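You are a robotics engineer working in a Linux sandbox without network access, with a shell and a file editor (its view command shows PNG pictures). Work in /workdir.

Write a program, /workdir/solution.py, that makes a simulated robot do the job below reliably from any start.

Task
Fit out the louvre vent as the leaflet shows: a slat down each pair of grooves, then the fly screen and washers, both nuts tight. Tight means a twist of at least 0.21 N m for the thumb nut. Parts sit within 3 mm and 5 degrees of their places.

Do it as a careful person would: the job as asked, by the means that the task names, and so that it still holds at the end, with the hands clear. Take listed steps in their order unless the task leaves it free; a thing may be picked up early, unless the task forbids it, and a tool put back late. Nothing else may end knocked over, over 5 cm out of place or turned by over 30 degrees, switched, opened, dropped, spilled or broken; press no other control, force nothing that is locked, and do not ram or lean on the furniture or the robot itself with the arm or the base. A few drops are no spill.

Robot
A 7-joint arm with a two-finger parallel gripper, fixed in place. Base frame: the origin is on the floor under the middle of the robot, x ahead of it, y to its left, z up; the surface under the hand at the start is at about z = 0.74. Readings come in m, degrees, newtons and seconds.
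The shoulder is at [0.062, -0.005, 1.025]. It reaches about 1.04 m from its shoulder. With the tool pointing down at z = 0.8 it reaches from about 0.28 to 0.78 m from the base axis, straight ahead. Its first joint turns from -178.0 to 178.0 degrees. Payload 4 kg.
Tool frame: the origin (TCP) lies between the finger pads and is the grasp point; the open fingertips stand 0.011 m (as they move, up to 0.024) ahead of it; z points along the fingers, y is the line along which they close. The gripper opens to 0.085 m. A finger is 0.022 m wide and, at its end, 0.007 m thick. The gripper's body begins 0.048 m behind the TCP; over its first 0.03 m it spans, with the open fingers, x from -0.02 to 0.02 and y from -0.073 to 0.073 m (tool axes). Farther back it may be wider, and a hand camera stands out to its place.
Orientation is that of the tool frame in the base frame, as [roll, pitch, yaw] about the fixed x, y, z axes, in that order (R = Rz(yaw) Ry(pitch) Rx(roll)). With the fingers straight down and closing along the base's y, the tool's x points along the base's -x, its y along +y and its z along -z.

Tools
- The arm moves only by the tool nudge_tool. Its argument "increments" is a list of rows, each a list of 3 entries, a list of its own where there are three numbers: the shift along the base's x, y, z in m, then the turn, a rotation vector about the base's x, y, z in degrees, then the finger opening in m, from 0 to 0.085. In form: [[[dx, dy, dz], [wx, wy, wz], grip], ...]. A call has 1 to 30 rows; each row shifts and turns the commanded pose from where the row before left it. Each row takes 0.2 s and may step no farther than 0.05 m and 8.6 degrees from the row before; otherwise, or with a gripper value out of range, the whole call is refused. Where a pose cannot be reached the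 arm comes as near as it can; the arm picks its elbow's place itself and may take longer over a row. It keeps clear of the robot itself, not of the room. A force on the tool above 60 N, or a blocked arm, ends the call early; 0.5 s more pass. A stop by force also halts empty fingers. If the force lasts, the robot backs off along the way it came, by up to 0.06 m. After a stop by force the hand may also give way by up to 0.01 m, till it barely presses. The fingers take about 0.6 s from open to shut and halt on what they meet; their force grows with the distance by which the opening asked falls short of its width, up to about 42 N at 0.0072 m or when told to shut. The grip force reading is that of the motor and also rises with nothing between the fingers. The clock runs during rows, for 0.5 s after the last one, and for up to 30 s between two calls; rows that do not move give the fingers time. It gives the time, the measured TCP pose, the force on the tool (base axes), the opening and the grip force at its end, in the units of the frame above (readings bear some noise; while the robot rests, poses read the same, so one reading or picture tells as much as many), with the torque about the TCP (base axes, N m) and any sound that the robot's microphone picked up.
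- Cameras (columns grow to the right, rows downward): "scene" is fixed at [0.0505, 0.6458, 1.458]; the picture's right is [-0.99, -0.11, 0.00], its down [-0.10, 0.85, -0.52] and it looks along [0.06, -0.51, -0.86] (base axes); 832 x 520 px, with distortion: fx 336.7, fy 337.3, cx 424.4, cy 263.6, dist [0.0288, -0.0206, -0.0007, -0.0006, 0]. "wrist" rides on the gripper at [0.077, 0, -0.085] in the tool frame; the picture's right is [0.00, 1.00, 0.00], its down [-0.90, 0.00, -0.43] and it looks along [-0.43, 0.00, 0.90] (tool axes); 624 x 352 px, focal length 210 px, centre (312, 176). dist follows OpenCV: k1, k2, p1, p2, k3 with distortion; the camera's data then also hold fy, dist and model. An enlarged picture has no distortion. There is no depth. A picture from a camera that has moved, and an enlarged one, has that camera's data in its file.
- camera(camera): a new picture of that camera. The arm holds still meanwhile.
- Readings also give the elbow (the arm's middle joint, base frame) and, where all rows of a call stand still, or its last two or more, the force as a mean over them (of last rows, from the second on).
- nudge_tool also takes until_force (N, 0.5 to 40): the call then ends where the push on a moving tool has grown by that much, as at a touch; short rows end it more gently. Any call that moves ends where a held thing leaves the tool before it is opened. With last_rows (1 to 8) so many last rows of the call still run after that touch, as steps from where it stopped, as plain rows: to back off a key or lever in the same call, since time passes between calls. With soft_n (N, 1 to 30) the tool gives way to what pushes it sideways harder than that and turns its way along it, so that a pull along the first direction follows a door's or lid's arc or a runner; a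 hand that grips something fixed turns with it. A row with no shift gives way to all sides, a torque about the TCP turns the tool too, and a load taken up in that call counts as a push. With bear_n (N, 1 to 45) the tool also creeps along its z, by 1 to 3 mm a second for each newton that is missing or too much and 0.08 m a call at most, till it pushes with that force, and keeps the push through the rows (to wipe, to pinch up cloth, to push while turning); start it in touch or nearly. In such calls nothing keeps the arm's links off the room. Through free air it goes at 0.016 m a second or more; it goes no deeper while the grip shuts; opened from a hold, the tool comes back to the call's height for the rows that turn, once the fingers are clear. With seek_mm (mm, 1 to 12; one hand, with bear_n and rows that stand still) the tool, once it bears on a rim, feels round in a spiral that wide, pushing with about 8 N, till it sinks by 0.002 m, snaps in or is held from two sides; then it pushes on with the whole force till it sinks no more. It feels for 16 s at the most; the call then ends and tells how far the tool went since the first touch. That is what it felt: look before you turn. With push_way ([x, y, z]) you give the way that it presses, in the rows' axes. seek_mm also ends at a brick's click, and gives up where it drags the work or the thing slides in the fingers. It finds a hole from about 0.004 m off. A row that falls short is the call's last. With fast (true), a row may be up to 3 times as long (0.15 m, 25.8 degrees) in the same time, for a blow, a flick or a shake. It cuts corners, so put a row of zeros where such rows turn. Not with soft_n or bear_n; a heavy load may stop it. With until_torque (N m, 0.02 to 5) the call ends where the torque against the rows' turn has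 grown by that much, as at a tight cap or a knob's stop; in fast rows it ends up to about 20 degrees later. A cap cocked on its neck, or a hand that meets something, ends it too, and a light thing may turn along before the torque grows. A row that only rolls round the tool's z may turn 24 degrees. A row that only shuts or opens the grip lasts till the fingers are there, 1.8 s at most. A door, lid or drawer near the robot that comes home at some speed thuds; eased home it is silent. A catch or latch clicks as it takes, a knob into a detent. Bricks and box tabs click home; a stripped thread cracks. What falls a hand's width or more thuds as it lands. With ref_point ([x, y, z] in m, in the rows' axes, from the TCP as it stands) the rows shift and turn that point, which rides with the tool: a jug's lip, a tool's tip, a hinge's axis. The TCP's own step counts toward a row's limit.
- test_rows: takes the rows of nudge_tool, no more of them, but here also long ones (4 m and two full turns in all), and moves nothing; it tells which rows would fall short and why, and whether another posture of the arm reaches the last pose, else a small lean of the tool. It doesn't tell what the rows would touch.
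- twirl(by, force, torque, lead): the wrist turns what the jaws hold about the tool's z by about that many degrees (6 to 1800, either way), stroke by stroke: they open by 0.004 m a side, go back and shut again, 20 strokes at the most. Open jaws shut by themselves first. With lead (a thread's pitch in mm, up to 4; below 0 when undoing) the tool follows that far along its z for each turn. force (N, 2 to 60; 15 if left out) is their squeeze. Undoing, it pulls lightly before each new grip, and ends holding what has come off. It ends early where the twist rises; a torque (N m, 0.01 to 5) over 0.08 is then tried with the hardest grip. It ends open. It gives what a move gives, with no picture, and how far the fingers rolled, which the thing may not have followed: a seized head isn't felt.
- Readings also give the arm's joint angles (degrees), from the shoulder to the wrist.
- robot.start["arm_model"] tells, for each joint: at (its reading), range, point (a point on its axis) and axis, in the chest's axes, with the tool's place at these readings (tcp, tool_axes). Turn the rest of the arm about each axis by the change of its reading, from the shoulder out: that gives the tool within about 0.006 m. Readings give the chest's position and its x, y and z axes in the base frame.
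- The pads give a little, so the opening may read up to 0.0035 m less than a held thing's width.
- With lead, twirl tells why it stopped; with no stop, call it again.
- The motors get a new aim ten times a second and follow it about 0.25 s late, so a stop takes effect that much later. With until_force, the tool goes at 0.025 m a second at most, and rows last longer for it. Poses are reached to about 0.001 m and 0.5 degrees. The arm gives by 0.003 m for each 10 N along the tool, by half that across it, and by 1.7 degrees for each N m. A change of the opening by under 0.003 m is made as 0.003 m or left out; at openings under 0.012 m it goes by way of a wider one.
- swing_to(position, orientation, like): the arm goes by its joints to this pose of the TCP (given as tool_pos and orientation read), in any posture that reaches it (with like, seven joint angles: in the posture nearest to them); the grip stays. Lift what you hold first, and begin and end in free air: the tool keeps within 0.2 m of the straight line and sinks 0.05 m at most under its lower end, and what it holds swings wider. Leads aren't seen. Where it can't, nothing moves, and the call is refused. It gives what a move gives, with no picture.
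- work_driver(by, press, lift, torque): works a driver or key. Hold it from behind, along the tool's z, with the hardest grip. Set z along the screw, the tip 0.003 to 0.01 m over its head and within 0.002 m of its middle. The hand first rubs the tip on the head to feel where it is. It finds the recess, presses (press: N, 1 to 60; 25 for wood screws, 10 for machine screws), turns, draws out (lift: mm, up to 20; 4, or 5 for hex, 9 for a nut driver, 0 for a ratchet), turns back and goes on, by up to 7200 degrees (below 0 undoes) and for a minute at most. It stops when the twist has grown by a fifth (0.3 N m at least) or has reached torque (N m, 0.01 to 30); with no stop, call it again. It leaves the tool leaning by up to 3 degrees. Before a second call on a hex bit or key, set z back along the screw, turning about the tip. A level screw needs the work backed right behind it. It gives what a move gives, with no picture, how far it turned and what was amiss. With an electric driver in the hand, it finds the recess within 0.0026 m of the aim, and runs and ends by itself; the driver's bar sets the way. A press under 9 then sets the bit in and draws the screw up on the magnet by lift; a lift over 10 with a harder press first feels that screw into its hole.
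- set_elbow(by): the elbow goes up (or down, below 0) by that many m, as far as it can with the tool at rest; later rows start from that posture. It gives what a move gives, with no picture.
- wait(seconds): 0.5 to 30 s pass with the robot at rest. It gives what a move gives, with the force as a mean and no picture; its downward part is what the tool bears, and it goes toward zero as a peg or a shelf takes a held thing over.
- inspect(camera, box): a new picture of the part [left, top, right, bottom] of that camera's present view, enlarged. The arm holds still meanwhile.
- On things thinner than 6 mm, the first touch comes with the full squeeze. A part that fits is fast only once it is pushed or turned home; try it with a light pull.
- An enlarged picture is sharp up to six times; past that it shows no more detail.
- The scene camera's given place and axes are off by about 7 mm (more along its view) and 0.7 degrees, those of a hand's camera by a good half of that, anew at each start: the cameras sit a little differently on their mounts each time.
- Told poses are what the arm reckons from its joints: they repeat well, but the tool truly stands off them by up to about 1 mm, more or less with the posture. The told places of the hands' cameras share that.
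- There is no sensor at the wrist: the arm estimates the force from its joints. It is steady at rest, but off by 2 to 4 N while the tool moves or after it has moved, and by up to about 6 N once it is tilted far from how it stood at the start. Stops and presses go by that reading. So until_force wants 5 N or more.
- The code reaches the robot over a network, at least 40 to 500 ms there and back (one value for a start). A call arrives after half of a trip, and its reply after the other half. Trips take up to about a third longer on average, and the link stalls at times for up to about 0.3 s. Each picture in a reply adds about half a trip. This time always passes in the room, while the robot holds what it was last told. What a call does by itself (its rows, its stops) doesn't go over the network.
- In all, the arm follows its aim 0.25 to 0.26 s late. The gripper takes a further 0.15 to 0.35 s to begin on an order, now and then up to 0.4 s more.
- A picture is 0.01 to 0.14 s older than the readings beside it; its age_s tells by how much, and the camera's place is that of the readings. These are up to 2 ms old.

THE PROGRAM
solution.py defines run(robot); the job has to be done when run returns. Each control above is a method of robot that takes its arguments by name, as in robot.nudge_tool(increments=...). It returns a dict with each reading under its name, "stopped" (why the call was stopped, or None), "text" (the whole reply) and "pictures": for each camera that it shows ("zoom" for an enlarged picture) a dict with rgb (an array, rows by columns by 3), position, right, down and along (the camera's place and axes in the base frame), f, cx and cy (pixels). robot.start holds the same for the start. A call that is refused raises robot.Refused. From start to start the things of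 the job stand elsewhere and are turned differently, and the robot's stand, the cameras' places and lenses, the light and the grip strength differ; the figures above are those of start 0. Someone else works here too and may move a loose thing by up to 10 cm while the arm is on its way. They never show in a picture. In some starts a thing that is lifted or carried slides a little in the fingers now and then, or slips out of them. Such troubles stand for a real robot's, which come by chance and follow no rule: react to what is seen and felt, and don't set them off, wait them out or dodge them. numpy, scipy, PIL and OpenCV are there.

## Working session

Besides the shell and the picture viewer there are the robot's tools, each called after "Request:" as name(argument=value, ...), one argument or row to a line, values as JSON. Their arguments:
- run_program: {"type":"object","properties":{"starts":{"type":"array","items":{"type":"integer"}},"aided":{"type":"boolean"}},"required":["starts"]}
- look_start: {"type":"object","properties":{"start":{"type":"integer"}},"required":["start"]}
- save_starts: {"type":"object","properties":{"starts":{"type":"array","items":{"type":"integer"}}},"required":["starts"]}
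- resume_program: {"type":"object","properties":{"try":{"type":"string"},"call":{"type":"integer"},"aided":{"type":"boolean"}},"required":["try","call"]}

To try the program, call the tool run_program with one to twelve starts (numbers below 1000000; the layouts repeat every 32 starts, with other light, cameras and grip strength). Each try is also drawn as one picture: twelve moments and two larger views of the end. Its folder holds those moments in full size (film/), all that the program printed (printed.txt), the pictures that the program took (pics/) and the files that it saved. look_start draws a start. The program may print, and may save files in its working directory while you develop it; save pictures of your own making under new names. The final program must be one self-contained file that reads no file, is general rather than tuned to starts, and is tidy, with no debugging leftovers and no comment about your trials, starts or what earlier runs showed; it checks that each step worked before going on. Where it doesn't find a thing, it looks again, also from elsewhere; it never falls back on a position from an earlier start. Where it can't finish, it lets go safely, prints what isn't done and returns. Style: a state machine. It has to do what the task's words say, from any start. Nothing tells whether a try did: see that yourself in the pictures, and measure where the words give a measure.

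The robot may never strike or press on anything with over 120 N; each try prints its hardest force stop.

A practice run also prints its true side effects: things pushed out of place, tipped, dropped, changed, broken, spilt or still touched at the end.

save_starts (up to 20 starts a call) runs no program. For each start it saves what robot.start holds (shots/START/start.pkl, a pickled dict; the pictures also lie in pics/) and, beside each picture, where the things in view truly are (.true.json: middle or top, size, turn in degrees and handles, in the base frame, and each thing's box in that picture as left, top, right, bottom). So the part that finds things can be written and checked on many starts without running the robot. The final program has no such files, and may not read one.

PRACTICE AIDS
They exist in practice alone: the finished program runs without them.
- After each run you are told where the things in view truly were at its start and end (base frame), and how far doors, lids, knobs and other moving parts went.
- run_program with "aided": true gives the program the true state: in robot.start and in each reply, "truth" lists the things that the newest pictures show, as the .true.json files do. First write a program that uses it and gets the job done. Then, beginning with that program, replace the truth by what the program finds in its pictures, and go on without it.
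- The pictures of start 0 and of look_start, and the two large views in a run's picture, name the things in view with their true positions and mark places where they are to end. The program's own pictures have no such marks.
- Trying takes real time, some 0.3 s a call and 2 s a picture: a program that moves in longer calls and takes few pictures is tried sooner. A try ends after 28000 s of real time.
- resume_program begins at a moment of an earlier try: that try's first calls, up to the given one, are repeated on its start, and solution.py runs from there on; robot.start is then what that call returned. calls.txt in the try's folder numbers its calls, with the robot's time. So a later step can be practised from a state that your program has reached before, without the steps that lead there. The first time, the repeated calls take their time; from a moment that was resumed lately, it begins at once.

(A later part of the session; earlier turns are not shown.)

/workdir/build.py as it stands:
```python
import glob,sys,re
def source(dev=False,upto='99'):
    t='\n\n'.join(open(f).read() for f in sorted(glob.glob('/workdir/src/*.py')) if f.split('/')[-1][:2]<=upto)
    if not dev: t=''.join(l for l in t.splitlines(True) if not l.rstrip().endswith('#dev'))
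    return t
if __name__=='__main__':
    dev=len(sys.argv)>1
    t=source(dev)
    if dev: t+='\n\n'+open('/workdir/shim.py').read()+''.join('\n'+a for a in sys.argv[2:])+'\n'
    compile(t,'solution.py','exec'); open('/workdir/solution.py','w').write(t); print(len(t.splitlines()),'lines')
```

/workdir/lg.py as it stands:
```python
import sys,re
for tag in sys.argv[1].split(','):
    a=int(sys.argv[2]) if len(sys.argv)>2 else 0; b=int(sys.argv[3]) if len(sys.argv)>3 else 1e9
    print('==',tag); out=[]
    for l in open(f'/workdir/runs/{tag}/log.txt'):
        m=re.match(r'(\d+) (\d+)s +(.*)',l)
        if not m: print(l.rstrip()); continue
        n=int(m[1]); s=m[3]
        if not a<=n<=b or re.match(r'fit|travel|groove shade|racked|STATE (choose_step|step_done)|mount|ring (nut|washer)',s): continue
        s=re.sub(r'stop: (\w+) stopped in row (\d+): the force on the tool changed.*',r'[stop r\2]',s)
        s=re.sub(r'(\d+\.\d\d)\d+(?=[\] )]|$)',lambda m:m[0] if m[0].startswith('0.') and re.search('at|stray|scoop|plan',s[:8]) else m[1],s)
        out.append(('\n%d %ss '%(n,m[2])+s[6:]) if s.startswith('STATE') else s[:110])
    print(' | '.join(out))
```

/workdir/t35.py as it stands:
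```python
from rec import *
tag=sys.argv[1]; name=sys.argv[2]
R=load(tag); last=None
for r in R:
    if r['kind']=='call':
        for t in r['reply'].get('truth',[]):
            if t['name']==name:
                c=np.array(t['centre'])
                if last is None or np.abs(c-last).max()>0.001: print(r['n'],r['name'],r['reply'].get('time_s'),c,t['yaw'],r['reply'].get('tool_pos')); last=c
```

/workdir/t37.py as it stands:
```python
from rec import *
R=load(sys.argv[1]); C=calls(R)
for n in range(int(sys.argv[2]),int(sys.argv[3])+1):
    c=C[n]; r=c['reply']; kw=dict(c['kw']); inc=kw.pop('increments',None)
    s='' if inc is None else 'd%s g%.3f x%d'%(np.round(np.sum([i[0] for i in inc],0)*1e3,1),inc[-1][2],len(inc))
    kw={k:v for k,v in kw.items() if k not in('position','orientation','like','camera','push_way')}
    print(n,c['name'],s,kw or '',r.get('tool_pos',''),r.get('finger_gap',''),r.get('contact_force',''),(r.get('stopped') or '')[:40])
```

```bash
cd /workdir; cat src/00_head.py src/50_plan.py
```

```text
"""Fit out the louvre vent: six slats, the fly screen, two washers and two thumb nuts.

A state machine does the job. Things are found and measured with the wrist camera, by
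fitting their known outlines to the pictures. The vent's own axes are u (toward its TOP
mark), v (to the left of that) and up, from the middle of its top face.
"""

import itertools
from types import SimpleNamespace

import cv2
import numpy as np
from scipy.optimize import differential_evolution
from scipy.spatial.transform import Rotation

# ---------------------------------------------------------------- the kit (m, degrees)

TABLE_Z = 0.74

VENT_OUTER = (0.150, 0.130)
VENT_INNER = (0.115, 0.095)
VENT_HEIGHT = 0.055
SLATS = 6
GROOVE_U = -0.1025 + 0.034 * np.arange(SLATS)  # where each groove crosses the top face
GROOVE_TILT = 35.0
GROOVE_END = 0.103
STUD_V = (0.114, -0.114)
STUD_HEIGHT = 0.030

SLAT_HALF = 0.102
SLAT_THICK = 0.006
SLAT_WIDE = 0.054
SLAT_RACKED = 0.062                            # its upper edge over the table, in the rack

RACK_HALF = (0.085, 0.135)
RACK_FLOOR = 0.008
RAIL_SPAN = (0.062, 0.080)
RAIL_HEIGHT = 0.026

SCREEN_HALF = 0.125
SCREEN_THICK = 0.008
HANDLE_HALF = (0.030, 0.007)
HANDLE_HEIGHT = 0.022

LEAFLET_HALF = 0.21
LEAFLET_LENGTH = 0.30
LEAFLET_LEAN = 28.0
# ---------------------------------------------------------------- choosing grips

SLAT_OPENING = 0.022
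SLAT_RELEASE = 0.013
SLAT_SPAN = 0.066                              # the opening for a grip across its width
SLAT_BITES = (0.030, 0.022, 0.016)             # how far the pads reach over a slat's edge
SLAT_LIFT = 0.08
SLAT_END = np.array([SLAT_HALF - 0.008, 0, 0])
SLAT_STAND = 0.1325                            # u of the middle of the flats at the vent's ends
SLAT_PRESS = 16
SLAT_LAID = 0.113                              # u of the middle of a fallen slat that is laid on the vent
SLAT_STIRRED = 0.0004                          # a held slat whose end shows this far off has moved
SLAT_SLIDE = 0.005                             # a slat that has slid farther is gripped anew
SLAT_SEATED = 0.0575                           # its lower edge down the groove, when home


def in_groove(vent, groove, side, depth, along=0.0):
    """A slat with its x toward `side` of v and its lower edge `depth` down a pair of grooves."""
    mouth = Pose([GROOVE_U[groove], 0, 0], turn("y", -GROOVE_TILT) @ turn("z", 90 * side))
    return vent * mouth * Pose([along, 0, SLAT_WIDE - depth])


def way_into_groove(vent, groove, side):
    """A slat clear over the studs, then just over the mouths, then well down the grooves."""
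    over = in_groove(vent, groove, side, -0.012)
    return over.shifted(0.035 * UP), over, in_groove(vent, groove, side, 0.03)


def standing(vent, u, side):
    """A slat that stands almost upright on the vent's face."""
    return vent * Pose([u, 0, 0.0005], turn("y", -10) @ turn("z", 90 * side)) * Pose(SLAT_WIDE * UP)


def slat_grip(lean, offset, bite):
    """The tool's pose in a slat's axes. Leaning along the slat takes the wrist off the robot's body."""
    axes = hand_axes(0, lean)
    return Pose([-offset, 0, fingertip(0) * -axes[2, 2] + 0.011 * abs(axes[2, 0]) - bite], axes)


def release_depth(bench, entering, grip, *ignored):
    """How deep the hand can take a slat from the mouths of its grooves, or 0 if that is not deep enough."""
    points = bench.points(*ignored)
    return next((depth for depth in np.arange(0.036, 0.019, -0.002) if bench.clearance(
        entering * Pose(-depth * UP) * grip, hand_boxes(SLAT_RELEASE), points) > 0.002), 0)


def canted(cant, bite):
    """Jaws that meet a slat `cant` degrees askew turn it as they shut. Gives where it will be in them,
    in its present axes, and the opening that takes it in."""
    gap = (SLAT_THICK + bite * np.sin(np.radians(abs(cant)))) / np.cos(np.radians(cant))
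    side = np.array([0, np.sign(cant) / 2, 0])
    return Pose(SLAT_THICK * side, turn("x", cant)) * Pose(-gap * side), max(SLAT_OPENING, gap + 0.01)


def ways_round(slat):
    """The poses that stand for the same slat, with neither long edge that points down as the upper one."""
    poses = (slat * Pose(-SLAT_WIDE / 2 * UP, turn("xz", angles)) * Pose(SLAT_WIDE / 2 * UP)
             for angles in itertools.product((0, 180), repeat=2))
    return [pose for pose in poses if pose.R[2, 2] > -0.2]


def face_take(arm, slat, grip, bite, points):
    """The least canted way to get the jaws over a slat's upper edge: (cant, posture, slack), or None."""
    tilt = np.degrees(np.arccos(np.clip(slat.R[2, 2], -1, 1)))
    righting = [cant * -np.sign(slat.R[2, 1]) for cant in range(20, 61, 5) if cant < tilt]
    for cant in [0, 4, -4, 8, -8, 12, -12] + righting:
        seat, opening = canted(cant, bite)
        way = [slat * seat * Pose(back * UP) * grip for back in (0, 0.015, 0.03, 0.06)]
        q, slack = arm.kin.posture(way[0], way[-1], way[0].shifted(SLAT_LIFT * UP))
        if slack > 8 and all(arm.bench.clearance(tool, hand_boxes(opening), points) > 0.002 for tool in way):
            return cant, q, slack
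    return None


def plan_slat(arm, vent, groove, slats):
    """Which of some slats goes into a groove and how it is held by its faces, or None."""
    best, plan, points = -np.inf, None, arm.bench.points()
    for lean, offset, bite in itertools.product(range(20, 61, 5), (-0.005, 0.015, 0.035, 0.055), SLAT_BITES):
        if offset > 0.002 * (lean - 22):       # the slat's far end has to stay in the picture
            continue
        grip = slat_grip(lean, offset, bite)
        for side in (1, -1):
            put, put_slack = arm.kin.posture(*(pose * grip for pose in way_into_groove(vent, groove, side)))
            depth = put_slack > 4 and release_depth(arm.bench, in_groove(vent, groove, side, 0), grip, *slats)
            base = min(put_slack, 16) + 1500 * min(depth, 0.026) + 700 * bite - 60 * offset - 0.1 * lean
            for name in slats if depth and base + 16 > best else ():
                for slat in ways_round(slats[name]):
                    take = face_take(arm, slat, grip, bite, points)
                    if take:
                        cant, q, slack = take
                        merit = base + min(slack, 16) - 8 * abs(cant) ** 0.5 - 0.02 * np.abs(put - q).sum()
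                        if merit > best:
                            seat, opening = canted(cant, bite)
                            best, plan = merit, SimpleNamespace(name=name, slat=slat, seat=seat, opening=opening,
                                                                grip=grip, groove=groove, side=side)
                            plan.dev = (lean, offset, bite, cant, depth, slack, np.abs(put - q).max())  #dev
    return plan


def laid_out(vent, heading):
    """The upper face of a slat that lies across the far end of the vent, with room under its near edge."""
    return vent * Pose.flat(SLAT_LAID, 0, SLAT_THICK, heading)


def plan_edge_grip(arm, vent, slats):
    """How one of some slats that lie more or less flat is held across its width, or None."""
    kin, bench = arm.kin, arm.bench
    best, plan = -np.inf, None
    for name, slat in slats.items():
        points = bench.points(name)
        face = max((slat * Pose.flat(0, 0, 0, yaw) * SLAT_FACE for yaw in (0, 180)), key=lambda face: face.R[2, 2])
        if face.R[2, 2] < 0.75:
            continue
        if face.p[2] < bench.table + SLAT_THICK + 0.003:
            face = Pose.flat(*face.p[:2], bench.table + SLAT_THICK, face.yaw)
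        for flip, lean, bite, offset in itertools.product((0, 180), (0, 12, 25), (0.011, 0.008, 0.0052),
                                                          np.arange(-0.1, 0.101, 0.005)):
            merit = 2000 * bite - 0.5 * lean - 200 * abs(offset)
            axes = hand_axes(0, lean)
            grip = Pose([offset, 0, fingertip(SLAT_WIDE) * -axes[2, 2] + 0.011 * abs(axes[2, 0]) - bite], axes)
            start = face * Pose.flat(0, 0, 0, flip)
            way = [start * Pose(back * UP) * grip for back in (0, 0.02, 0.06)]
            if (merit + 16 > best and bench.clearance(way[0], hand_boxes(SLAT_WIDE), points) > 0.0005
                    and all(bench.clearance(tool, hand_boxes(SLAT_SPAN), points) > 0.0025 for tool in way)):
                q, slack = kin.posture(*way, way[0].shifted(SLAT_LIFT * UP))
                for heading in (90, -90) if slack > 8 else ():
                    laid = laid_out(vent, heading) * grip
                    put, put_slack = kin.posture(laid.shifted(0.06 * UP), laid)
                    total = merit + min(slack, put_slack, 16) - 0.02 * np.abs(put - q).sum()
                    if put_slack > 6 and total > best:
                        best, plan = total, SimpleNamespace(name=name, face=start, grip=grip, heading=heading)
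                        plan.dev = (lean, bite, offset, slack, put_slack)  #dev
    return plan


def ring_grip(kind, lean):
    """The tool's pose in a ring's axes, with the pads' lowest corner just over the ring's underside."""
    axes = hand_axes(0, lean)
    corner = axes @ [-0.011 * np.sign(lean), 0, fingertip(2 * kind.radius)]
    inset = -np.sign(lean) * max(0.005, 0.011 - 0.0004 * abs(lean))
    return Pose([inset, 0, 0.002 - kind.height] - corner, axes)


def on_stud(vent, stud, height, heading=0.0):
    return Pose.flat(*vent.out([0, STUD_V[stud], height]), heading)


def plan_ring(arm, vent, kind, name, ring, stud):
    """The ring's pose with a side toward each pad, the tool's pose in its axes, and its heading on the stud."""
    kin, bench = arm.kin, arm.bench
    hand, points = hand_boxes(kind.opening), bench.points(name)
    for lean in (0, 8, -8, 16, 24, -16, 32):
        grip, takes, puts = ring_grip(kind, lean), [], []
        for turned in np.arange(0, 360, max(kind.pitch, 15)):
            pose = ring * Pose.flat(0, 0, 0, turned)
            way = [(pose * grip).shifted(rise * UP) for rise in (0.09, 0.04, 0.02, 0)]
            slack = kin.posture(*way)[1]
            room = min(bench.clearance(tool, hand, points, table=False) for tool in way) if slack > 6 else 0
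            if room > 0.005:
                hidden = np.all(abs(vent.into(pose.out([0.06, 0, 0]))[:2]) < VENT_OUTER)     # from the camera
                turning = abs(wrap(pose.yaw - kin.azimuth(ring.p)))
                takes.append((min(slack, 25) + 1500 * min(room, 0.025) - 0.03 * turning - 15 * hidden, pose))
        for heading in vent.yaw + np.array([-90, 90]) * np.sign(STUD_V[stud]):
            if kin.posture(*(on_stud(vent, stud, h, heading) * grip for h in (0.09, kind.rest)))[1] > 8:
                puts.append(heading)
        if takes and puts:
            return max(takes, key=lambda take: take[0])[1], grip, puts[0]
    raise Setback(f"the hand has no room round the {kind.name}")


def plan_righting(arm, vent, kind, name, ring):
    """The tool's poses that take a toppled ring across its width, and that set it down beside the vent,
    nearly a quarter turn closer to right side up."""
    middle, tip = ring.out(-kind.head / 2 * UP), fingertip(2 * kind.radius)
    depth = min(0.009, middle[2] - ring.out(kind.body)[:, 2].min() - 0.002)     # of the pads' lowest corner
    hand, points = hand_boxes(kind.opening), arm.bench.points(name)

    def slack(tool, room):
        way = tool.shifted(0.06 * UP), tool
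        return arm.kin.posture(*way)[1] if all(arm.bench.clearance(pose, hand, points, False) > room for pose in way) else 0

    if ring.R[2, 2] < -0.7:
        swings, ways = (80,), list(itertools.product(ring.yaw + np.arange(0, 360, kind.pitch), (1, -1)))
    else:
        swings, ways = (70, 55, 40), [(bearing(ring.R[:, 2]), 1), (bearing(-ring.R[:, 2]), -1)]
    for swing, lean, (heading, sense) in itertools.product(swings, range(-20, 61, 10), ways):
        axes, last = hand_axes(heading, lean), lean + sense * swing
        inset = depth / np.abs(axes[2]).sum()
        grip = Pose([np.sign(lean) * (0.011 - inset), 0, inset - tip])
        take = Pose(middle, axes) * grip
        if -20 <= last <= 60 and slack(take, 0.002) > 8:
            sunk = -np.min(grip.out([[-0.011, 0, tip], [0.011, 0, tip]]) @ hand_axes(0, last)[2])
            spots = vent.out([[u, v, max(kind.radius, sunk) + 0.003 - VENT_HEIGHT]
                              for u in (-0.04, 0.03, 0.1) for v in (-0.25, -0.32)])
            put = max((Pose(spot, hand_axes(arm.kin.azimuth(spot) + turned, last)) * grip
                       for spot in spots for turned in (0, 45, -45, 90, -90)), key=lambda put: slack(put, 0.02))
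            if slack(put, 0.02) > 8:
                return take, put
    raise Setback(f"the hand has no room to right the {kind.name}")
```

```bash
cd /workdir; python lg.py 032_start107 | cut -c1-200 | head -120; python t35.py 032_start107 "louvre slat" | tail -30
```

```text
== 032_start107

0 0s survey | 
4 6s calibrate | seat [-0.0125 0.0101 0.0458] | 
28 54s find_slats | hidden () | slats 6 0 | 
47 101s choose_slat | plan 0 slat loose 5 (25 -0.0050 0.0160 0 0.0260 24.24 117.49) | 
47 101s take_slat | SETBACK slipped (test) | DROP at [0.3090 0.3233 0.9288] lifted [0.0122 -0.1168 0.1165] carry_slat | 
64 132s recover | 
66 134s find_vent | 
70 140s find_slats | hidden () | red at [0.2522 0.3382 0.7698] 0.7195 | stray [0.2404 0.3336 0.7437 81.97 -0.0377 88.33] -19314.31 0.9298 0.0249 | slats 5 1 | 
100 218s choose_slat | plan 0 slat loose 5 (0 0.0052 0.0000 26.26 48.88) | 
100 218s take_by_edges | stop: nudge_tool stopped in row 1: the held thing left the tool; the commanded pose is now the measured one | SETBACK the fingers did not close on the fallen slat | 
112 251s recover | 
114 254s find_vent | 
120 268s find_slats | hidden () | red at [0.2322 0.4382 0.7698] 0.0038 | red at [0.1491 -0.1489 0.7698] 0.0000 | red at [0.1991 -0.4489 0.7698] 0.0000 | red at [0.7691 0.8011 0.7698] 0.0000 | red at [
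144 325s choose_slat | plan 0 slat loose 4 (25 -0.0050 0.0160 0 0.0260 28.07 109.85) | 
144 325s take_slat | 
157 348s carry_slat | slat shift -1.18 | 
161 356s square_slat | touch [-0.05 0.51 4.28] [0.80 -0.90 2.10] | press [-0.32 0.25 4.12] [0.39 0.08 -0.30] [-0.20 -1.80 14.70] | squared [0.79 0.00 4.66] [0.00 0.04 -0.00] | 
168 371s carry_slat | slat shift 0.0189 | 
172 377s insert_slat | enter 0.00 0.00 at 5.32 rise 2.23 tip 0.78 [-0.30 -0.30 3.80] | 
183 389s square_slat | touch [-0.66 1.45 3.64] [-0.70 -0.60 0.80] | press [-0.74 0.99 -0.26] [0.39 -0.01 -0.33] [-0.40 -2.30 14.60] | squared [0.62 0.00 4.58] [0.00 0.02 -0.00] | 
190 403s carry_slat | slat shift 0.0194 | 
194 409s insert_slat | enter -0.70 0.00 at 5.92 rise -2.33 tip -0.65 [0.40 -3.30 2.10] | 
206 422s square_slat | touch [0.14 0.65 3.98] [1.00 -0.20 2.20] | press [-0.57 0.39 2.73] [0.28 -0.14 -0.04] [-1.10 -3.20 14.20] | squared [0.95 0.00 7.39] [-0.00 -0.11 0.00] | press [-1.05 0.41 -0.36
221 448s carry_slat | slat shift 0.0208 | 
225 453s insert_slat | enter 0.00 0.00 at 6.03 rise -0.00 tip -0.12 [0.80 -1.90 0.40] | enter 0.00 0.02 at 26.17 rise -0.02 tip 0.11 [0.20 -2.30 -1.00] | 
241 471s check_slat | height 0 -0.39 | 
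250 493s choose_slat | plan 1 slat loose 3 (25 -0.0050 0.0300 0 0.0320 26.42 103.37) | 
250 493s take_slat | 
268 526s carry_slat | slat shift -1.34 | 
273 535s square_slat | touch [-0.24 0.47 4.24] [1.80 -2.00 1.90] | press [-1.06 0.38 3.21] [0.19 0.06 0.12] [-0.10 -2.10 15.00] | squared [0.59 0.00 4.32] [-0.00 -0.07 0.00] | 
280 550s carry_slat | slat shift 0.0098 | 
284 555s insert_slat | enter 0.00 0.00 at 6.64 rise 0.00 tip 0.20 [0.00 -2.20 -0.70] | enter 0.00 0.03 at 35.81 rise -0.03 tip 0.20 [0.40 -1.50 -0.50] | 
300 573s check_slat | height 1 -0.70 | 
309 595s choose_slat | plan 2 slat loose 2 (20 -0.0050 0.0300 0 0.0360 33.69 92.92) | 
309 595s take_slat | 
325 626s carry_slat | slat shift -0.0794 | 
330 636s insert_slat | enter 0.00 0.00 at 5.94 rise -0.00 tip 0.43 [1.10 -2.30 -0.50] | enter 0.00 0.03 at 35.86 rise -0.01 tip -0.40 [0.70 -5.60 -0.60] | 
346 655s check_slat | height 2 -0.07 | 
355 678s choose_slat | plan 3 slat loose 0 (20 -0.0050 0.0300 0 0.0360 39.08 94.81) | 
355 678s take_slat | 
374 712s carry_slat | slat shift -0.0629 | 
379 723s insert_slat | enter 0.00 0.00 at 6.24 rise -0.00 tip 0.03 [0.90 -1.50 -0.20] | enter 0.00 0.03 at 35.67 rise -0.00 tip 0.17 [0.40 -0.90 -0.50] | 
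395 741s check_slat | height 3 -0.38 | 
404 764s choose_slat | plan 4 slat loose 1 (20 -0.0050 0.0300 0 0.0360 44.92 98.46) | 
404 764s take_slat | SETBACK slipped (test) | DROP at [0.5608 0.4414 0.8795] lifted [0.0348 -0.0143 0.0817] carry_slat | 
423 799s recover | 
425 801s find_vent | 
429 808s find_slats | hidden () | red at [0.5722 0.4432 0.7698] 0.8376 | stray [0.5887 0.4456 0.7439 95.40 -0.2343 -89.21] -20040.28 0.9629 0.0086 | red at [0.4072 0.1432 0.7698] 0.0954 | stray [0.416
490 987s choose_slat | plan 4 slat loose 0 (0 0.0052 -0.0900 44.16 46.65) | 
490 987s take_by_edges | 
499 1013s lay_out_slat | 
504 1023s choose_slat | plan 4 slat loose 0 (30 -0.0050 0.0300 -45.00 0.0320 24.35 20.00) | 
504 1023s take_stray | scoop 0.0217 [1.30 -2.80 12.80] | scoop 0.0059 [1.50 -2.30 -0.8000] | 
521 1067s carry_slat | slat shift 5.83 | 
524 1069s square_slat | touch [0.05 0.94 3.41] [0.50 -0.50 -0.40] | press [-0.44 0.03 -5.07] [0.35 -0.14 -0.14] [-1.80 -0.90 15.50] | squared [-0.07 0.00 -5.05] [0.00 -0.14 0.00] | press [-0.38 0.61 -
544 1115s carry_slat | slat shift -0.0145 | 
549 1121s insert_slat | enter 0.00 0.00 at 6.94 rise 0.00 tip 0.08 [0.60 -0.90 0.50] | enter 0.00 0.03 at 31.40 rise -0.03 tip -0.05 [1.10 -1.30 -0.70] | 
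565 1139s check_slat | height 4 -0.41 | 
569 1144s find_slats | hidden () | red at [0.4422 0.1432 0.7698] 0.0472 | red at [0.1491 -0.1491 0.7698] 0.0000 | red at [0.1994 -0.4490 0.7698] 0.0000 | red at [0.3486 0.3012 0.7698] 0.0000 | red at 
592 1199s recover | 
594 1202s find_vent | 
598 1208s find_slats | hidden () | red at [0.4472 0.1432 0.7698] 0.0588 | stray [0.4180 0.1366 0.7679 44.76 -0.6788 16.85] -121.34 0.0201 0.0000 | red at [0.1491 -0.1492 0.7698] 0.0000 | red at [0.199
638 1318s recover | 
640 1320s find_vent | 
644 1326s find_slats | hidden () | red at [0.4472 0.1432 0.7698] 0.0560 | stray [0.4228 0.1726 0.7440 -36.77 -0.1149 88.66] -127.35 0.0095 0.0000 | red at [0.1488 -0.1490 0.7698] 0.0000 | red at [0.19
684 1442s recover | 
686 1446s find_vent | 
690 1452s find_slats | hidden () | red at [0.4422 0.1432 0.7698] 0.0497 | red at [0.1491 -0.1489 0.7698] 0.0000 | red at [0.1993 -0.4489 0.7698] 0.0000 | red at [0.3487 0.3012 0.7698] 0.0000 | red at 
714 1508s recover | 
716 1511s find_vent | 
720 1517s find_slats | hidden () | red at [0.4372 0.1432 0.7698] 0.0677 | stray [0.4227 0.1679 0.7461 -39.48 -0.9221 93.15] -208.85 0.0139 0.0000 | red at [0.1490 -0.1492 0.7698] 0.0000 | red at [0.19
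760 1632s recover | 
762 1635s find_vent | 
766 1641s find_slats | hidden () | red at [0.4372 0.1432 0.7698] 0.0542 | stray [0.4348 0.1542 0.7626 52.94 6.08 70.23] -213.88 0.0151 0.0000 | red at [0.1491 -0.1489 0.7698] 0.0000 | red at [0.1993 -
806 1753s give_up | END real 1484.11 cpu 233.04
804 camera None [0.136 0.344 0.003] -70.0 None
804 camera None [0.365 0.15  0.77 ] 90.0 None
804 camera None [0.399 0.15  0.77 ] 90.0 None
804 camera None [0.433 0.151 0.77 ] 90.0 None
804 camera None [0.467 0.15  0.77 ] 90.0 None
804 camera None [0.501 0.149 0.77 ] -90.0 None
805 swing_to 1753.0 [0.136 0.344 0.003] -70.0 [0.6468, 0.2753, 1.1168]
805 swing_to 1753.0 [0.365 0.15  0.77 ] 90.0 [0.6468, 0.2753, 1.1168]
805 swing_to 1753.0 [0.399 0.15  0.77 ] 90.0 [0.6468, 0.2753, 1.1168]
805 swing_to 1753.0 [0.433 0.151 0.77 ] 90.0 [0.6468, 0.2753, 1.1168]
805 swing_to 1753.0 [0.467 0.15  0.77 ] 90.0 [0.6468, 0.2753, 1.1168]
805 swing_to 1753.0 [0.501 0.149 0.77 ] -90.0 [0.6468, 0.2753, 1.1168]
806 camera None [0.136 0.344 0.003] -70.0 None
806 camera None [0.365 0.15  0.77 ] 90.0 None
806 camera None [0.399 0.15  0.77 ] 90.0 None
806 camera None [0.433 0.151 0.77 ] 90.0 None
806 camera None [0.467 0.15  0.77 ] 90.0 None
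806 camera None [0.501 0.149 0.77 ] -90.0 None
807 nudge_tool 1754.9 [0.136 0.344 0.003] -70.0 [0.6458, 0.2761, 1.1476]
807 nudge_tool 1754.9 [0.365 0.15  0.77 ] 90.0 [0.6458, 0.2761, 1.1476]
807 nudge_tool 1754.9 [0.399 0.15  0.77 ] 90.0 [0.6458, 0.2761, 1.1476]
807 nudge_tool 1754.9 [0.433 0.151 0.77 ] 90.0 [0.6458, 0.2761, 1.1476]
807 nudge_tool 1754.9 [0.467 0.15  0.77 ] 90.0 [0.6458, 0.2761, 1.1476]
807 nudge_tool 1754.9 [0.501 0.149 0.77 ] -90.0 [0.6458, 0.2761, 1.1476]
808 nudge_tool 1755.8 [0.136 0.344 0.003] -70.0 [0.6462, 0.2762, 1.147]
808 nudge_tool 1755.8 [0.365 0.15  0.77 ] 90.0 [0.6462, 0.2762, 1.147]
808 nudge_tool 1755.8 [0.399 0.15  0.77 ] 90.0 [0.6462, 0.2762, 1.147]
808 nudge_tool 1755.8 [0.433 0.151 0.77 ] 90.0 [0.6462, 0.2762, 1.147]
808 nudge_tool 1755.8 [0.467 0.15  0.77 ] 90.0 [0.6462, 0.2762, 1.147]
808 nudge_tool 1755.8 [0.501 0.149 0.77 ] -90.0 [0.6462, 0.2762, 1.147]
```

```bash
cd /workdir; python lg.py 032_start109 | cut -c1-200 | head -150; cat dropcfg.py; cat shim.py
```

```text
== 032_start109

0 0s survey | 
7 19s calibrate | seat [0.1729 -0.1100 0.0323] | 
31 70s find_slats | hidden () | slats 6 0 | 
45 108s choose_slat | plan 0 slat loose 5 (25 -0.0050 0.0160 0 0.0260 32.59 96.00) | 
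45 108s take_slat | 
63 140s carry_slat | slat shift -0.0614 | 
67 147s insert_slat | enter 0.00 0.00 at 6.50 rise -0.04 tip 0.10 [1.00 1.10 0.20] | enter 0.00 0.02 at 26.67 rise -0.03 tip -0.58 [-1.30 -0.20 0.70] | 
83 167s check_slat | height 0 -0.30 | 
92 190s choose_slat | plan 1 slat loose 3 (25 -0.0050 0.0300 0 0.0320 35.80 98.54) | 
92 190s take_slat | SETBACK slipped (test) | DROP at [0.3586 0.4427 0.8932] lifted [0.0052 -0.0125 0.0945] carry_slat | 
115 232s recover | 
117 234s find_vent | 
122 244s find_slats | hidden () | red at [0.3440 0.4279 0.7702] 1.03 | stray [0.3420 0.4275 0.7687 -55.54 -0.0639 91.01] -21846.74 0.9602 0.0076 | slats 4 1 | 
152 323s choose_slat | plan 1 slat loose 4 (40 0.0350 0.0160 -45.00 0.0360 24.23 24.54) | 
152 323s take_stray | scoop 0.0164 [-2.40 -2.40 13.00] | scoop 0.0059 [0.1000 0.5000 -2.10] | 
165 366s carry_slat | slat shift 1.24 | 
168 368s square_slat | touch [-0.06 -0.37 2.81] [1.00 0.80 0.10] | press [-0.19 -1.26 -1.91] [0.43 -0.49 0.21] [0.70 0.40 13.50] | squared [0.03 -0.00 -2.43] [-0.00 -0.49 0.00] | 
175 383s carry_slat | slat shift 0.0254 | 
179 388s insert_slat | enter 0.00 0.00 at 2.30 rise 1.11 tip 2.50 [-1.20 1.60 4.90] | 
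191 403s square_slat | touch [0.20 -0.07 2.56] [-0.20 0.80 -0.80] | press [-0.10 -0.11 0.30] [0.09 0.17 -0.23] [-1.10 -0.70 16.00] | squared [-0.58 -0.00 -2.04] [-0.00 -0.31 0.00] | 
198 417s carry_slat | slat shift 0.0082 | 
202 422s insert_slat | enter -0.70 0.00 at 5.67 rise -0.10 tip -0.43 [-0.80 0.20 -0.20] | enter -0.70 0.03 at 36.31 rise -0.15 tip 0.15 [-0.10 0.40 0.10] | 
218 442s check_slat | height 1 -0.56 | 
227 465s choose_slat | plan 2 slat loose 3 (20 -0.0050 0.0300 0 0.0360 41.50 92.74) | 
227 465s take_slat | 
249 505s carry_slat | slat shift -0.0875 | 
254 514s insert_slat | enter -0.35 0.00 at 6.24 rise -0.02 tip 0.04 [-1.10 1.10 1.40] | enter -0.35 0.03 at 35.63 rise -0.02 tip 0.14 [0.90 1.00 1.30] | 
270 534s check_slat | height 2 -0.30 | 
279 558s choose_slat | plan 3 slat loose 1 (20 -0.0050 0.0300 0 0.0360 47.39 96.36) | 
279 558s take_slat | 
296 592s carry_slat | slat shift -0.0712 | 
301 602s insert_slat | enter -0.17 0.00 at 6.39 rise -0.02 tip -0.01 [0.90 1.50 1.00] | enter -0.17 0.03 at 35.87 rise 0.00 tip -0.07 [-1.80 -0.10 -0.80] | 
317 623s check_slat | height 3 -0.03 | 
326 646s choose_slat | plan 4 slat loose 0 (20 -0.0050 0.0300 0 0.0360 50.88 100.13) | 
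326 646s take_slat | SETBACK slipped (test) | DROP at [0.4503 0.1822 0.9113] lifted [-0.0297 -0.3275 0.1130] carry_slat | 
346 690s recover | 
348 692s find_vent | 
353 702s find_slats | hidden () | red at [0.4190 0.1779 0.7702] 0.1434 | stray [0.4167 0.1607 0.8026 101.05 -7.41 -77.13] -2435.08 0.0956 0.0001 | red at [0.3905 0.2656 0.7702] 0.0831 | stray [0.4110 
400 835s choose_slat | plan 4 slat loose 1 (20 -0.0050 0.0300 0 0.0360 50.93 106.39) | 
400 835s take_stray | [stop r10] | SETBACK the fingers met something over the fallen slat | 
403 860s recover | 
405 863s find_vent | 
410 872s find_slats | hidden () | red at [0.4340 0.1779 0.7702] 0.0488 | red at [0.3954 0.2656 0.7702] 0.0795 | stray [0.4121 0.1857 0.8060 -89.35 0.7788 -14.86] -1529.69 0.2141 0.0203 | slats 1 1 | 
441 954s choose_slat | plan 4 slat loose 1 (20 -0.0050 0.0300 0 0.0360 51.73 106.21) | 
441 954s take_stray | [stop r11] | SETBACK the fingers met something over the fallen slat | 
444 979s recover | 
446 982s find_vent | 
451 991s find_slats | hidden () | red at [0.4290 0.1779 0.7702] 0.0543 | stray [0.4156 0.1609 0.8024 101.29 -7.19 105.75] -2223.44 0.0884 0.0000 | red at [0.3904 0.2656 0.7702] 0.0803 | stray [0.4116 
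498 1125s choose_slat | plan 4 slat loose 1 (20 -0.0050 0.0300 0 0.0360 49.56 100.15) | 
498 1125s take_stray | scoop 0.0000 [-1.60 -0.1000 9.40] | scoop 0.0000 [-1.60 -0.2000 9.10] | SETBACK the fingers did not close on the slat | 
510 1155s recover | 
512 1158s find_vent | 
516 1166s find_slats | hidden () | red at [0.4390 0.1779 0.7702] 0.0406 | red at [0.3904 0.2656 0.7702] 0.0845 | stray [0.4114 0.1856 0.8069 90.38 -0.5908 12.92] -1537.96 0.2167 0.0200 | slats 1 1 | 
547 1247s choose_slat | plan 4 slat loose 1 (20 -0.0050 0.0300 0 0.0360 49.11 106.87) | 
547 1247s take_stray | [stop r10] | SETBACK the fingers met something over the fallen slat | 
550 1272s recover | 
552 1275s find_vent | 
557 1284s find_slats | hidden () | red at [0.4240 0.1779 0.7702] 0.0591 | stray [0.4159 0.1607 0.8025 101.60 -7.37 -75.55] -2291.45 0.0899 0.0000 | red at [0.3904 0.2655 0.7702] 0.0799 | stray [0.4108
604 1417s choose_slat | plan 4 slat loose 1 (20 -0.0050 0.0300 0 0.0360 51.09 106.96) | 
604 1417s take_stray | [stop r10] | SETBACK the fingers met something over the fallen slat | 
607 1440s give_up | END real 1204.81 cpu 198.52
_run1=run
def run(robot):
    import zlib
    rng=np.random.default_rng(zlib.crc32(np.asarray(robot.start['pictures']['wrist']['rgb']).tobytes())+_L.get('seed',0))
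    _L['drop']={}
    for n in (int(rng.integers(1,4)),int(rng.integers(5,8))):
        kind=rng.random()
        if kind<0.4: d=[((rng.uniform(0,0.06),rng.uniform(-0.05,0.05),rng.uniform(0,0.03)),tuple(rng.uniform(-1,1,3)*(12,8,15)))]
        elif kind<0.7: d=[((rng.uniform(0.06,0.17),rng.uniform(-0.05,0.05),rng.uniform(0.02,0.05)),tuple(rng.uniform(-1,1,3)*(20,10,25)))]
        else: d=[((0,0,0.04),(0,0,0)),((rng.uniform(-0.06,0.1),rng.uniform(-0.03,0.08),rng.uniform(0.11,0.13),0),tuple(rng.uniform(-1,1,3)*(25,8,20)))]
        _L['drop'][n]=d
    _L['stop_at']=6
    _run1(robot)
# ---- development logging
import pickle, time, traceback, sys
_L={'f':None,'t':0,'n':0,'views':0,'rec':None}
def _s(a):
    if isinstance(a,np.ndarray): return '['+' '.join(_s(x) for x in a)+']'
    if isinstance(a,(list,tuple)): return '('+' '.join(_s(x) for x in a)+')'
    if isinstance(a,(float,np.floating)): return '%.4f'%a if abs(a)<1 and _L.get('fine') else '%.2f'%a
    return str(a)
def note(*a,view=None,fit=None):
    if _L['f'] is None: return
    if view is not None: view.n=_L['n']; return
    _L['fine']=a[0] not in('fit',)
    if fit is not None:
        a=a+('views',[v.n for v in fit[0]][-4:],sys._getframe(2).f_code.co_name)
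        o=fit[1]; pickle.dump(dict(kind='fit',n=_L['n'],views=[(v.n,v.camera.p,v.camera.R,np.packbits(v.free>0)) for v in fit[0]],outline=(o.points,o.ways,o.colour,o.drop),pose=(fit[2].p,fit[2].R),text=' '.join(map(_s,a))),_L['rec'])
    _L['f'].write('%d %.0fs '%(_L['n'],_L['t'])+' '.join(map(_s,a))+'\n'); _L['f'].flush()
class _Spy:
    def __init__(s,r):
        s._r=r; s.start=r.start; s.Refused=r.Refused; s.old=[]
        if _L.get('resume'):
            tag,upto=_L['resume']; f=open('/workdir/runs/%s/rec.pkl'%tag,'rb')
            while True:
                try: e=pickle.load(f)
                except EOFError: break
                if e['kind']=='call' and e['n']<=upto or e['kind']=='refused' and e['n']<upto: s.old.append(e)
            s.start=s._dec(s.old.pop(0))
        s._keep('start',{},s.start)
    def _dec(s,e):
        if e['kind']=='refused': raise s.Refused(e['text'])
        d=dict(e['reply']); d['pictures']={c:dict(p,rgb=cv2.imdecode(p['rgb'],1)) for c,p in d['pictures'].items()}; return d
    def _call(s,name,kw):
        if not s.old: return getattr(s._r,name)(**kw)
        e=s.old.pop(0)
        if e['name']!=name: raise RuntimeError('diverged at %d: %s instead of %s'%(e['n'],name,e['name']))
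        return s._dec(e)
    def _keep(s,name,kw,rep):
        d={k:v for k,v in rep.items() if k!='pictures'}
        d['pictures']={c:dict(p,rgb=cv2.imencode('.png',np.asarray(p['rgb']))[1]) for c,p in (rep.get('pictures') or {}).items()}
        _L['t']=rep.get('time_s',_L['t'])
        pickle.dump(dict(kind='call',n=_L['n'],name=name,kw=kw,reply=d),_L['rec']); _L['rec'].flush()
        if rep.get('stopped'): note('  stop:',name,rep['stopped'][:150])
    def __getattr__(s,name):
        def call(**kw):
            _L['n']+=1
            try: rep=s._call(name,kw)
            except s._r.Refused as e:
                _L['n']-=1; note('  REFUSED',name,str(e)[:150]); pickle.dump(dict(kind='refused',n=_L['n'],name=name,kw=kw,text=str(e)),_L['rec']); raise
            s._keep(name,kw,rep); return rep
        return call
_run=run
def run(robot):
    _L['f']=open('log.txt','w'); _L['rec']=open('rec.pkl','wb'); t=time.time()
    try: _run(_Spy(robot))
    except Exception: tb=traceback.format_exc(); note('CRASH',tb); print(tb[-300:])
    note('END real',time.time()-t,'cpu',time.process_time())
    _L['f'].close(); _L['rec'].close()
def dev_hook(job,state,trouble):
    if 'slipped' in str(trouble):
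        arm=job.arm; p=arm.pose.p.copy(); note('DROP at',p,'lifted',p-job.taken_at.p,job.fitting.__name__)
        if _L.get('stop_on_drop',False): return None
    return state
_picked=Job.picked_up
def _picked_up(job,fitting,lift):
    state=_picked(job,fitting,lift); _L['lifts']=_L.get('lifts',0)+1
    d=_L.get('drop',{}).get(_L['lifts'])
    if d:
        arm=job.arm; A=job.rack.R if job.rack and fitting.__name__.endswith('slat') else job.vent.R
        k=(np.sign(A[:,1]@job.vent.R[:,0]) if A is not job.vent.R else 1)**np.array([1,1,0])
        for sh,sp in d:
            if len(sh)==4: arm.step(job.vent.out(sh[:3])-arm.held.p,stride=0.02); sh=(0,0,0)
            arm.step(A@np.array(sh)*k,A@np.array(sp)*k,stride=0.02)
        arm.release(0.05); raise Setback('slipped (test)')
    return state
Job.picked_up=_picked_up
_choose=Job.choose_step
def choose_step(job):
    if _L.get('skip'): job.seated=6
    if job.seated>=_L.get('stop_at',99) or _L.get('lifts',0)>=_L.get('max_lifts',999) and not job.arm.load and not job.checking: return None
    return _choose(job)
Job.choose_step=choose_step
_take=Job.take_ring
def take_ring(job):
    T=_L.get('topple',{}); k=job.kind
    if T.get(k.name):
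        T[k.name]-=1; name,ring=job.next_ring(); job.rings[name]=(k,ring*Pose(-k.head*UP,turn('x',180))); job.setbacks=0
        return job.right_ring
    return _take(job)
Job.take_ring=take_ring
```

```bash
cd /workdir; python t37.py 032_start107 98 113 | cut -c1-260; python t35.py 032_start107 "louvre slat" | awk '$1>=96 && $1<=116' | grep -v "0.77 \]" | head -40; cat rec.py | head -30
```

```text
98 swing_to   [0.3456, 0.3105, 0.9751] 0.0504 [0.5, 0.2, -0.6] 
99 swing_to   [0.3504, 0.2409, 0.9282] 0.0504 [0.3, -0.2, -0.1] 
100 camera      
101 nudge_tool d[0. 0. 0.] g0.066 x1  [0.3504, 0.2409, 0.9282] 0.0665 [0.2, -0.3, -0.1] 
102 swing_to   [0.2811, 0.2995, 0.8607] 0.0665 [0.8, -0.6, 0.9] 
103 swing_to   [0.2536, 0.3219, 0.8338] 0.0665 [0.8, -1.6, 0.9] 
104 swing_to   [0.24, 0.3337, 0.8201] 0.0665 [1.7, -1.4, 1.2] 
105 nudge_tool d[  0.9  -0.4 -59.9] g0.066 x10 {'until_force': 10} [0.2408, 0.3337, 0.7603] 0.0665 [0.2, -0.4, 0.6] 
106 nudge_tool d[ 0.1 -0.3 -0.1] g0.066 x1  [0.2407, 0.3338, 0.7602] 0.0665 [-0.2, -0.2, 0.5] 
107 nudge_tool d[ 0.1 -0.3  0. ] g0.066 x1  [0.2414, 0.3326, 0.7602] 0.0665 [-0.1, -1.0, 0.7] 
108 nudge_tool d[-0.3  0.4  0. ] g0.066 x1  [0.241, 0.3337, 0.7604] 0.0665 [0.4, -0.3, 0.6] 
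109 nudge_tool d[-0.  -0.3 -0.1] g0.066 x1  [0.2413, 0.333, 0.7601] 0.0665 [0.3, -0.5, 0.3] 
110 nudge_tool d[-0.2  0.2  0.1] g0.066 x1  [0.2413, 0.3329, 0.7601] 0.0665 [0.0, -0.5, 0.5] 
111 nudge_tool d[-0.2  0.2  0.1] g0.066 x1  [0.2412, 0.3331, 0.7602] 0.0665 [0.1, -0.6, 0.6] 
112 nudge_tool d[0. 0. 0.] g0.000 x1  [0.2437, 0.3332, 0.7639] 0.0 [0.0, -2.3, 4.9] stopped in row 1: the held thing left th
113 nudge_tool d[ 0.  0. 30.] g0.000 x3  [0.2439, 0.3333, 0.7926] 0.0 [-0.4, -1.4, 0.4] 
96 camera None [0.241 0.333 0.743] -98.0 None
96 camera None [0.344 0.438 0.775] -86.0 None
96 camera None [0.39  0.441 0.775] -86.0 None
96 camera None [0.436 0.444 0.775] -86.0 None
96 camera None [0.482 0.447 0.775] -86.0 None
96 camera None [0.528 0.451 0.775] -86.0 None
97 swing_to 210.6 [0.241 0.333 0.743] -98.0 [0.3165, 0.3515, 0.9904]
97 swing_to 210.6 [0.344 0.438 0.775] -86.0 [0.3165, 0.3515, 0.9904]
97 swing_to 210.6 [0.39  0.441 0.775] -86.0 [0.3165, 0.3515, 0.9904]
97 swing_to 210.6 [0.436 0.444 0.775] -86.0 [0.3165, 0.3515, 0.9904]
97 swing_to 210.6 [0.482 0.447 0.775] -86.0 [0.3165, 0.3515, 0.9904]
97 swing_to 210.6 [0.528 0.451 0.775] -86.0 [0.3165, 0.3515, 0.9904]
98 swing_to 214.2 [0.241 0.333 0.743] -98.0 [0.3456, 0.3105, 0.9751]
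98 swing_to 214.2 [0.344 0.438 0.775] -86.0 [0.3456, 0.3105, 0.9751]
98 swing_to 214.2 [0.39  0.441 0.775] -86.0 [0.3456, 0.3105, 0.9751]
98 swing_to 214.2 [0.436 0.444 0.775] -86.0 [0.3456, 0.3105, 0.9751]
98 swing_to 214.2 [0.482 0.447 0.775] -86.0 [0.3456, 0.3105, 0.9751]
98 swing_to 214.2 [0.528 0.451 0.775] -86.0 [0.3456, 0.3105, 0.9751]
99 swing_to 217.6 [0.241 0.333 0.743] -98.0 [0.3504, 0.2409, 0.9282]
99 swing_to 217.6 [0.344 0.438 0.775] -86.0 [0.3504, 0.2409, 0.9282]
99 swing_to 217.6 [0.39  0.441 0.775] -86.0 [0.3504, 0.2409, 0.9282]
99 swing_to 217.6 [0.436 0.444 0.775] -86.0 [0.3504, 0.2409, 0.9282]
99 swing_to 217.6 [0.482 0.447 0.775] -86.0 [0.3504, 0.2409, 0.9282]
99 swing_to 217.6 [0.528 0.451 0.775] -86.0 [0.3504, 0.2409, 0.9282]
100 camera None [0.241 0.333 0.743] -98.0 None
100 camera None [0.344 0.438 0.775] -86.0 None
100 camera None [0.39  0.441 0.775] -86.0 None
100 camera None [0.436 0.444 0.775] -86.0 None
100 camera None [0.482 0.447 0.775] -86.0 None
100 camera None [0.528 0.451 0.775] -86.0 None
101 nudge_tool 233.2 [0.241 0.333 0.743] -98.0 [0.3504, 0.2409, 0.9282]
101 nudge_tool 233.2 [0.344 0.438 0.775] -86.0 [0.3504, 0.2409, 0.9282]
101 nudge_tool 233.2 [0.39  0.441 0.775] -86.0 [0.3504, 0.2409, 0.9282]
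101 nudge_tool 233.2 [0.436 0.444 0.775] -86.0 [0.3504, 0.2409, 0.9282]
101 nudge_tool 233.2 [0.482 0.447 0.775] -86.0 [0.3504, 0.2409, 0.9282]
101 nudge_tool 233.2 [0.528 0.451 0.775] -86.0 [0.3504, 0.2409, 0.9282]
102 swing_to 237.3 [0.241 0.333 0.743] -98.0 [0.2811, 0.2995, 0.8607]
102 swing_to 237.3 [0.344 0.438 0.775] -86.0 [0.2811, 0.2995, 0.8607]
102 swing_to 237.3 [0.39  0.441 0.775] -86.0 [0.2811, 0.2995, 0.8607]
102 swing_to 237.3 [0.436 0.444 0.775] -86.0 [0.2811, 0.2995, 0.8607]
"""helpers to read a run's record"""
import pickle,glob,sys,cv2,numpy as np
import build
G={}
exec(build.source(False),G); globals().update({k:v for k,v in G.items() if not k.startswith('__')})
def folder(tag):
    return '/workdir/runs/'+tag
def load(tag):
    out=[]; f=open(folder(tag)+'/rec.pkl','rb')
    while True:
        try: out.append(pickle.load(f))
        except EOFError: break
    return out
def pic(c):
    ps=c['reply']['pictures']
    p=ps.get('zoom') or ps.get('wrist') or ps.get('scene')
    return dict(p,rgb=cv2.imdecode(p['rgb'],1)) if p else None
def calls(R): return {r['n']:r for r in R if r['kind']=='call'}
def sheet(ims,cols,out,sc=1.0):
    ims=[cv2.resize(i,None,fx=sc,fy=sc,interpolation=cv2.INTER_AREA if sc<1 else cv2.INTER_CUBIC) for i in ims]
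    h=max(i.shape[0] for i in ims); w=max(i.shape[1] for i in ims); rows=-(-len(ims)//cols)
    S=np.zeros((rows*h,cols*w,3),np.uint8)
    for k,i in enumerate(ims): S[k//cols*h:k//cols*h+i.shape[0],k%cols*w:k%cols*w+i.shape[1]]=i
    cv2.imwrite(out,S[...,::-1])
def overlay(R,n,fits=True,last=True):
    c=calls(R)[n]; p=pic(c); im=p['rgb'].copy()
    if fits:
        F=[r for r in R if r['kind']=='fit' and any(v[0]==n for v in r['views'])]
        for r in (F[-1:] if last else F):
            v=[v for v in r['views'] if v[0]==n][-1]
```

```bash
cd /workdir; python rec.py 032_start107 88 94 100 -raw; ls runs/032_start107 runs/032_start107/film; python t35.py 032_start107 "louvre slat" | awk '$1>=110 && $1<=116' | grep -v "0.775\]" | head -40
```

```text
runs/032_start107:
calls.txt
film
film.png
log.txt
pics
printed.txt
rec.pkl
solution.py

runs/032_start107/film:
00_0s.png
01_54s.png
02_101s.png
03_156s.png
04_262s.png
05_414s.png
06_636s.png
07_830s.png
08_1035s.png
09_1213s.png
10_1499s.png
11_1756s.png
110 nudge_tool 248.3 [0.241 0.333 0.743] -98.0 [0.2413, 0.3329, 0.7601]
111 nudge_tool 249.3 [0.241 0.333 0.743] -98.0 [0.2412, 0.3331, 0.7602]
112 nudge_tool 251.1 [0.136 0.344 0.003] -70.0 [0.2437, 0.3332, 0.7639]
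113 nudge_tool 252.4 [0.136 0.344 0.003] -70.0 [0.2439, 0.3333, 0.7926]
114 nudge_tool 254.3 [0.136 0.344 0.003] -70.0 [0.2439, 0.3332, 0.9007]
115 swing_to 258.2 [0.136 0.344 0.003] -70.0 [0.307, 0.2551, 0.9676]
116 swing_to 262.0 [0.136 0.344 0.003] -70.0 [0.3493, 0.2028, 1.0128]Traceback (most recent call last):
  File "/workdir/rec.py", line 40, in <module>
    ims=[overlay(R,n,'-raw' not in opts,'-all' not in opts) for n in ns]
         ~~~~~~~^^^^^^^^^^^^^^^^^^^^^^^^^^^^^^^^^^^^^^^^^^^
  File "/workdir/rec.py", line 26, in overlay
    c=calls(R)[n]; p=pic(c); im=p['rgb'].copy()
                                ~^^^^^^^
TypeError: 'NoneType' object is not subscriptable
```

View /workdir/v1.png

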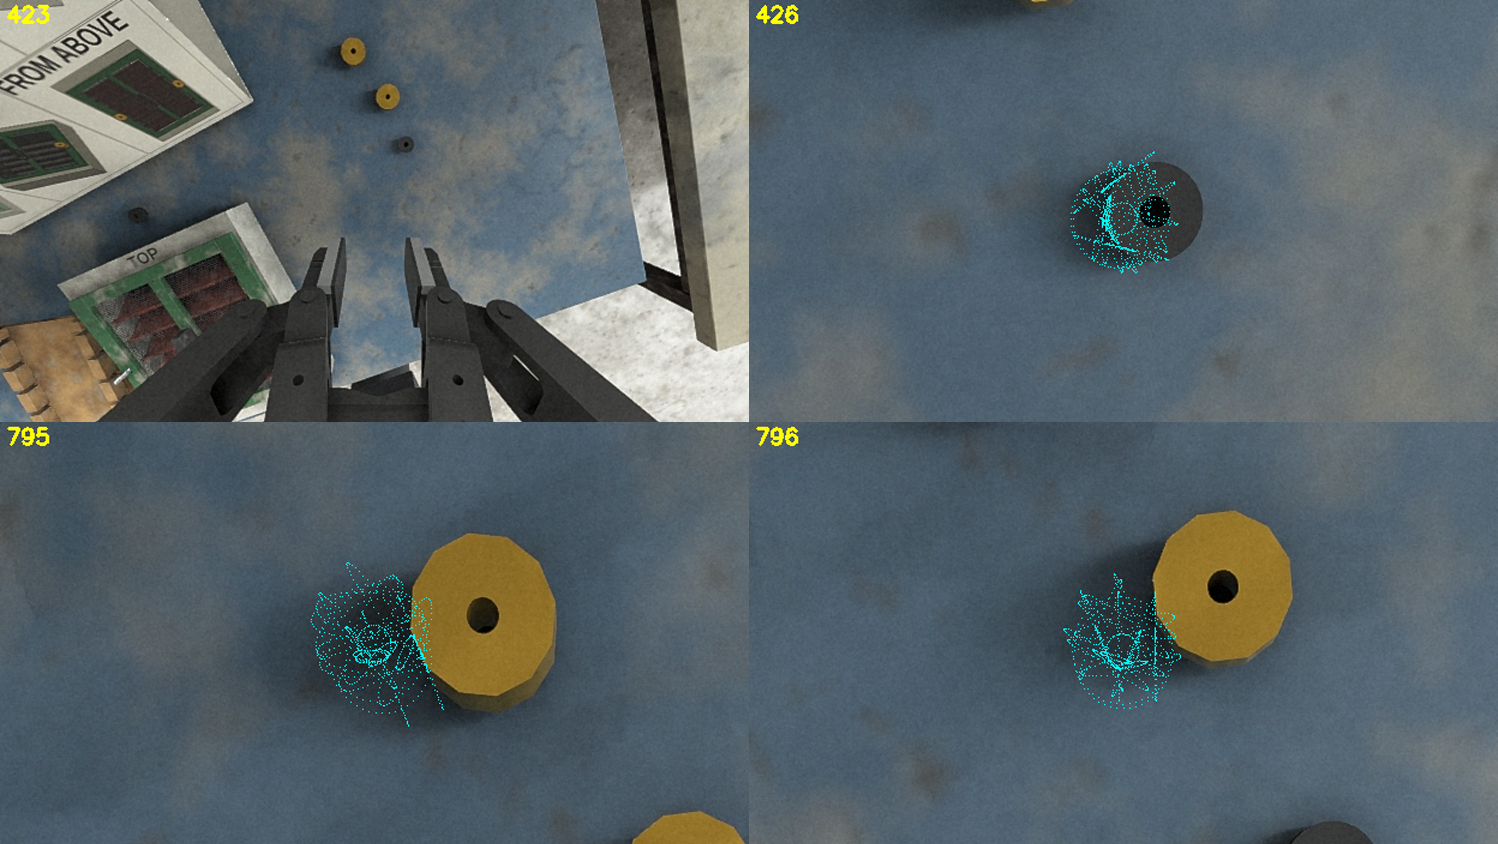

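```bash
cd /workdir; python t37.py 032_start107 70 101 | grep -E "camera|inspect" | awk '{print $1}' | tr '\n' ' '; python rec.py 032_start107 96 100 -raw; python - <<'E'
import cv2
a=cv2.imread('v1.png'); b=cv2.imread('runs/032_start107/film/03_156s.png'); c=cv2.imread('runs/032_start107/film/04_262s.png')
print(a.shape,b.shape)
import numpy as np
w=a.shape[1]//2
b=cv2.resize(b,(w,int(b.shape[0]*w/b.shape[1]))); c=cv2.resize(c,(w,int(c.shape[0]*w/c.shape[1])))
cv2.imwrite('v2.png',np.vstack([a[:,:2*w],np.hstack([b,c])]))
E
```

```text
70 73 76 79 83 90 94 96 100 (422, 1498, 3) (400, 640, 3)
```

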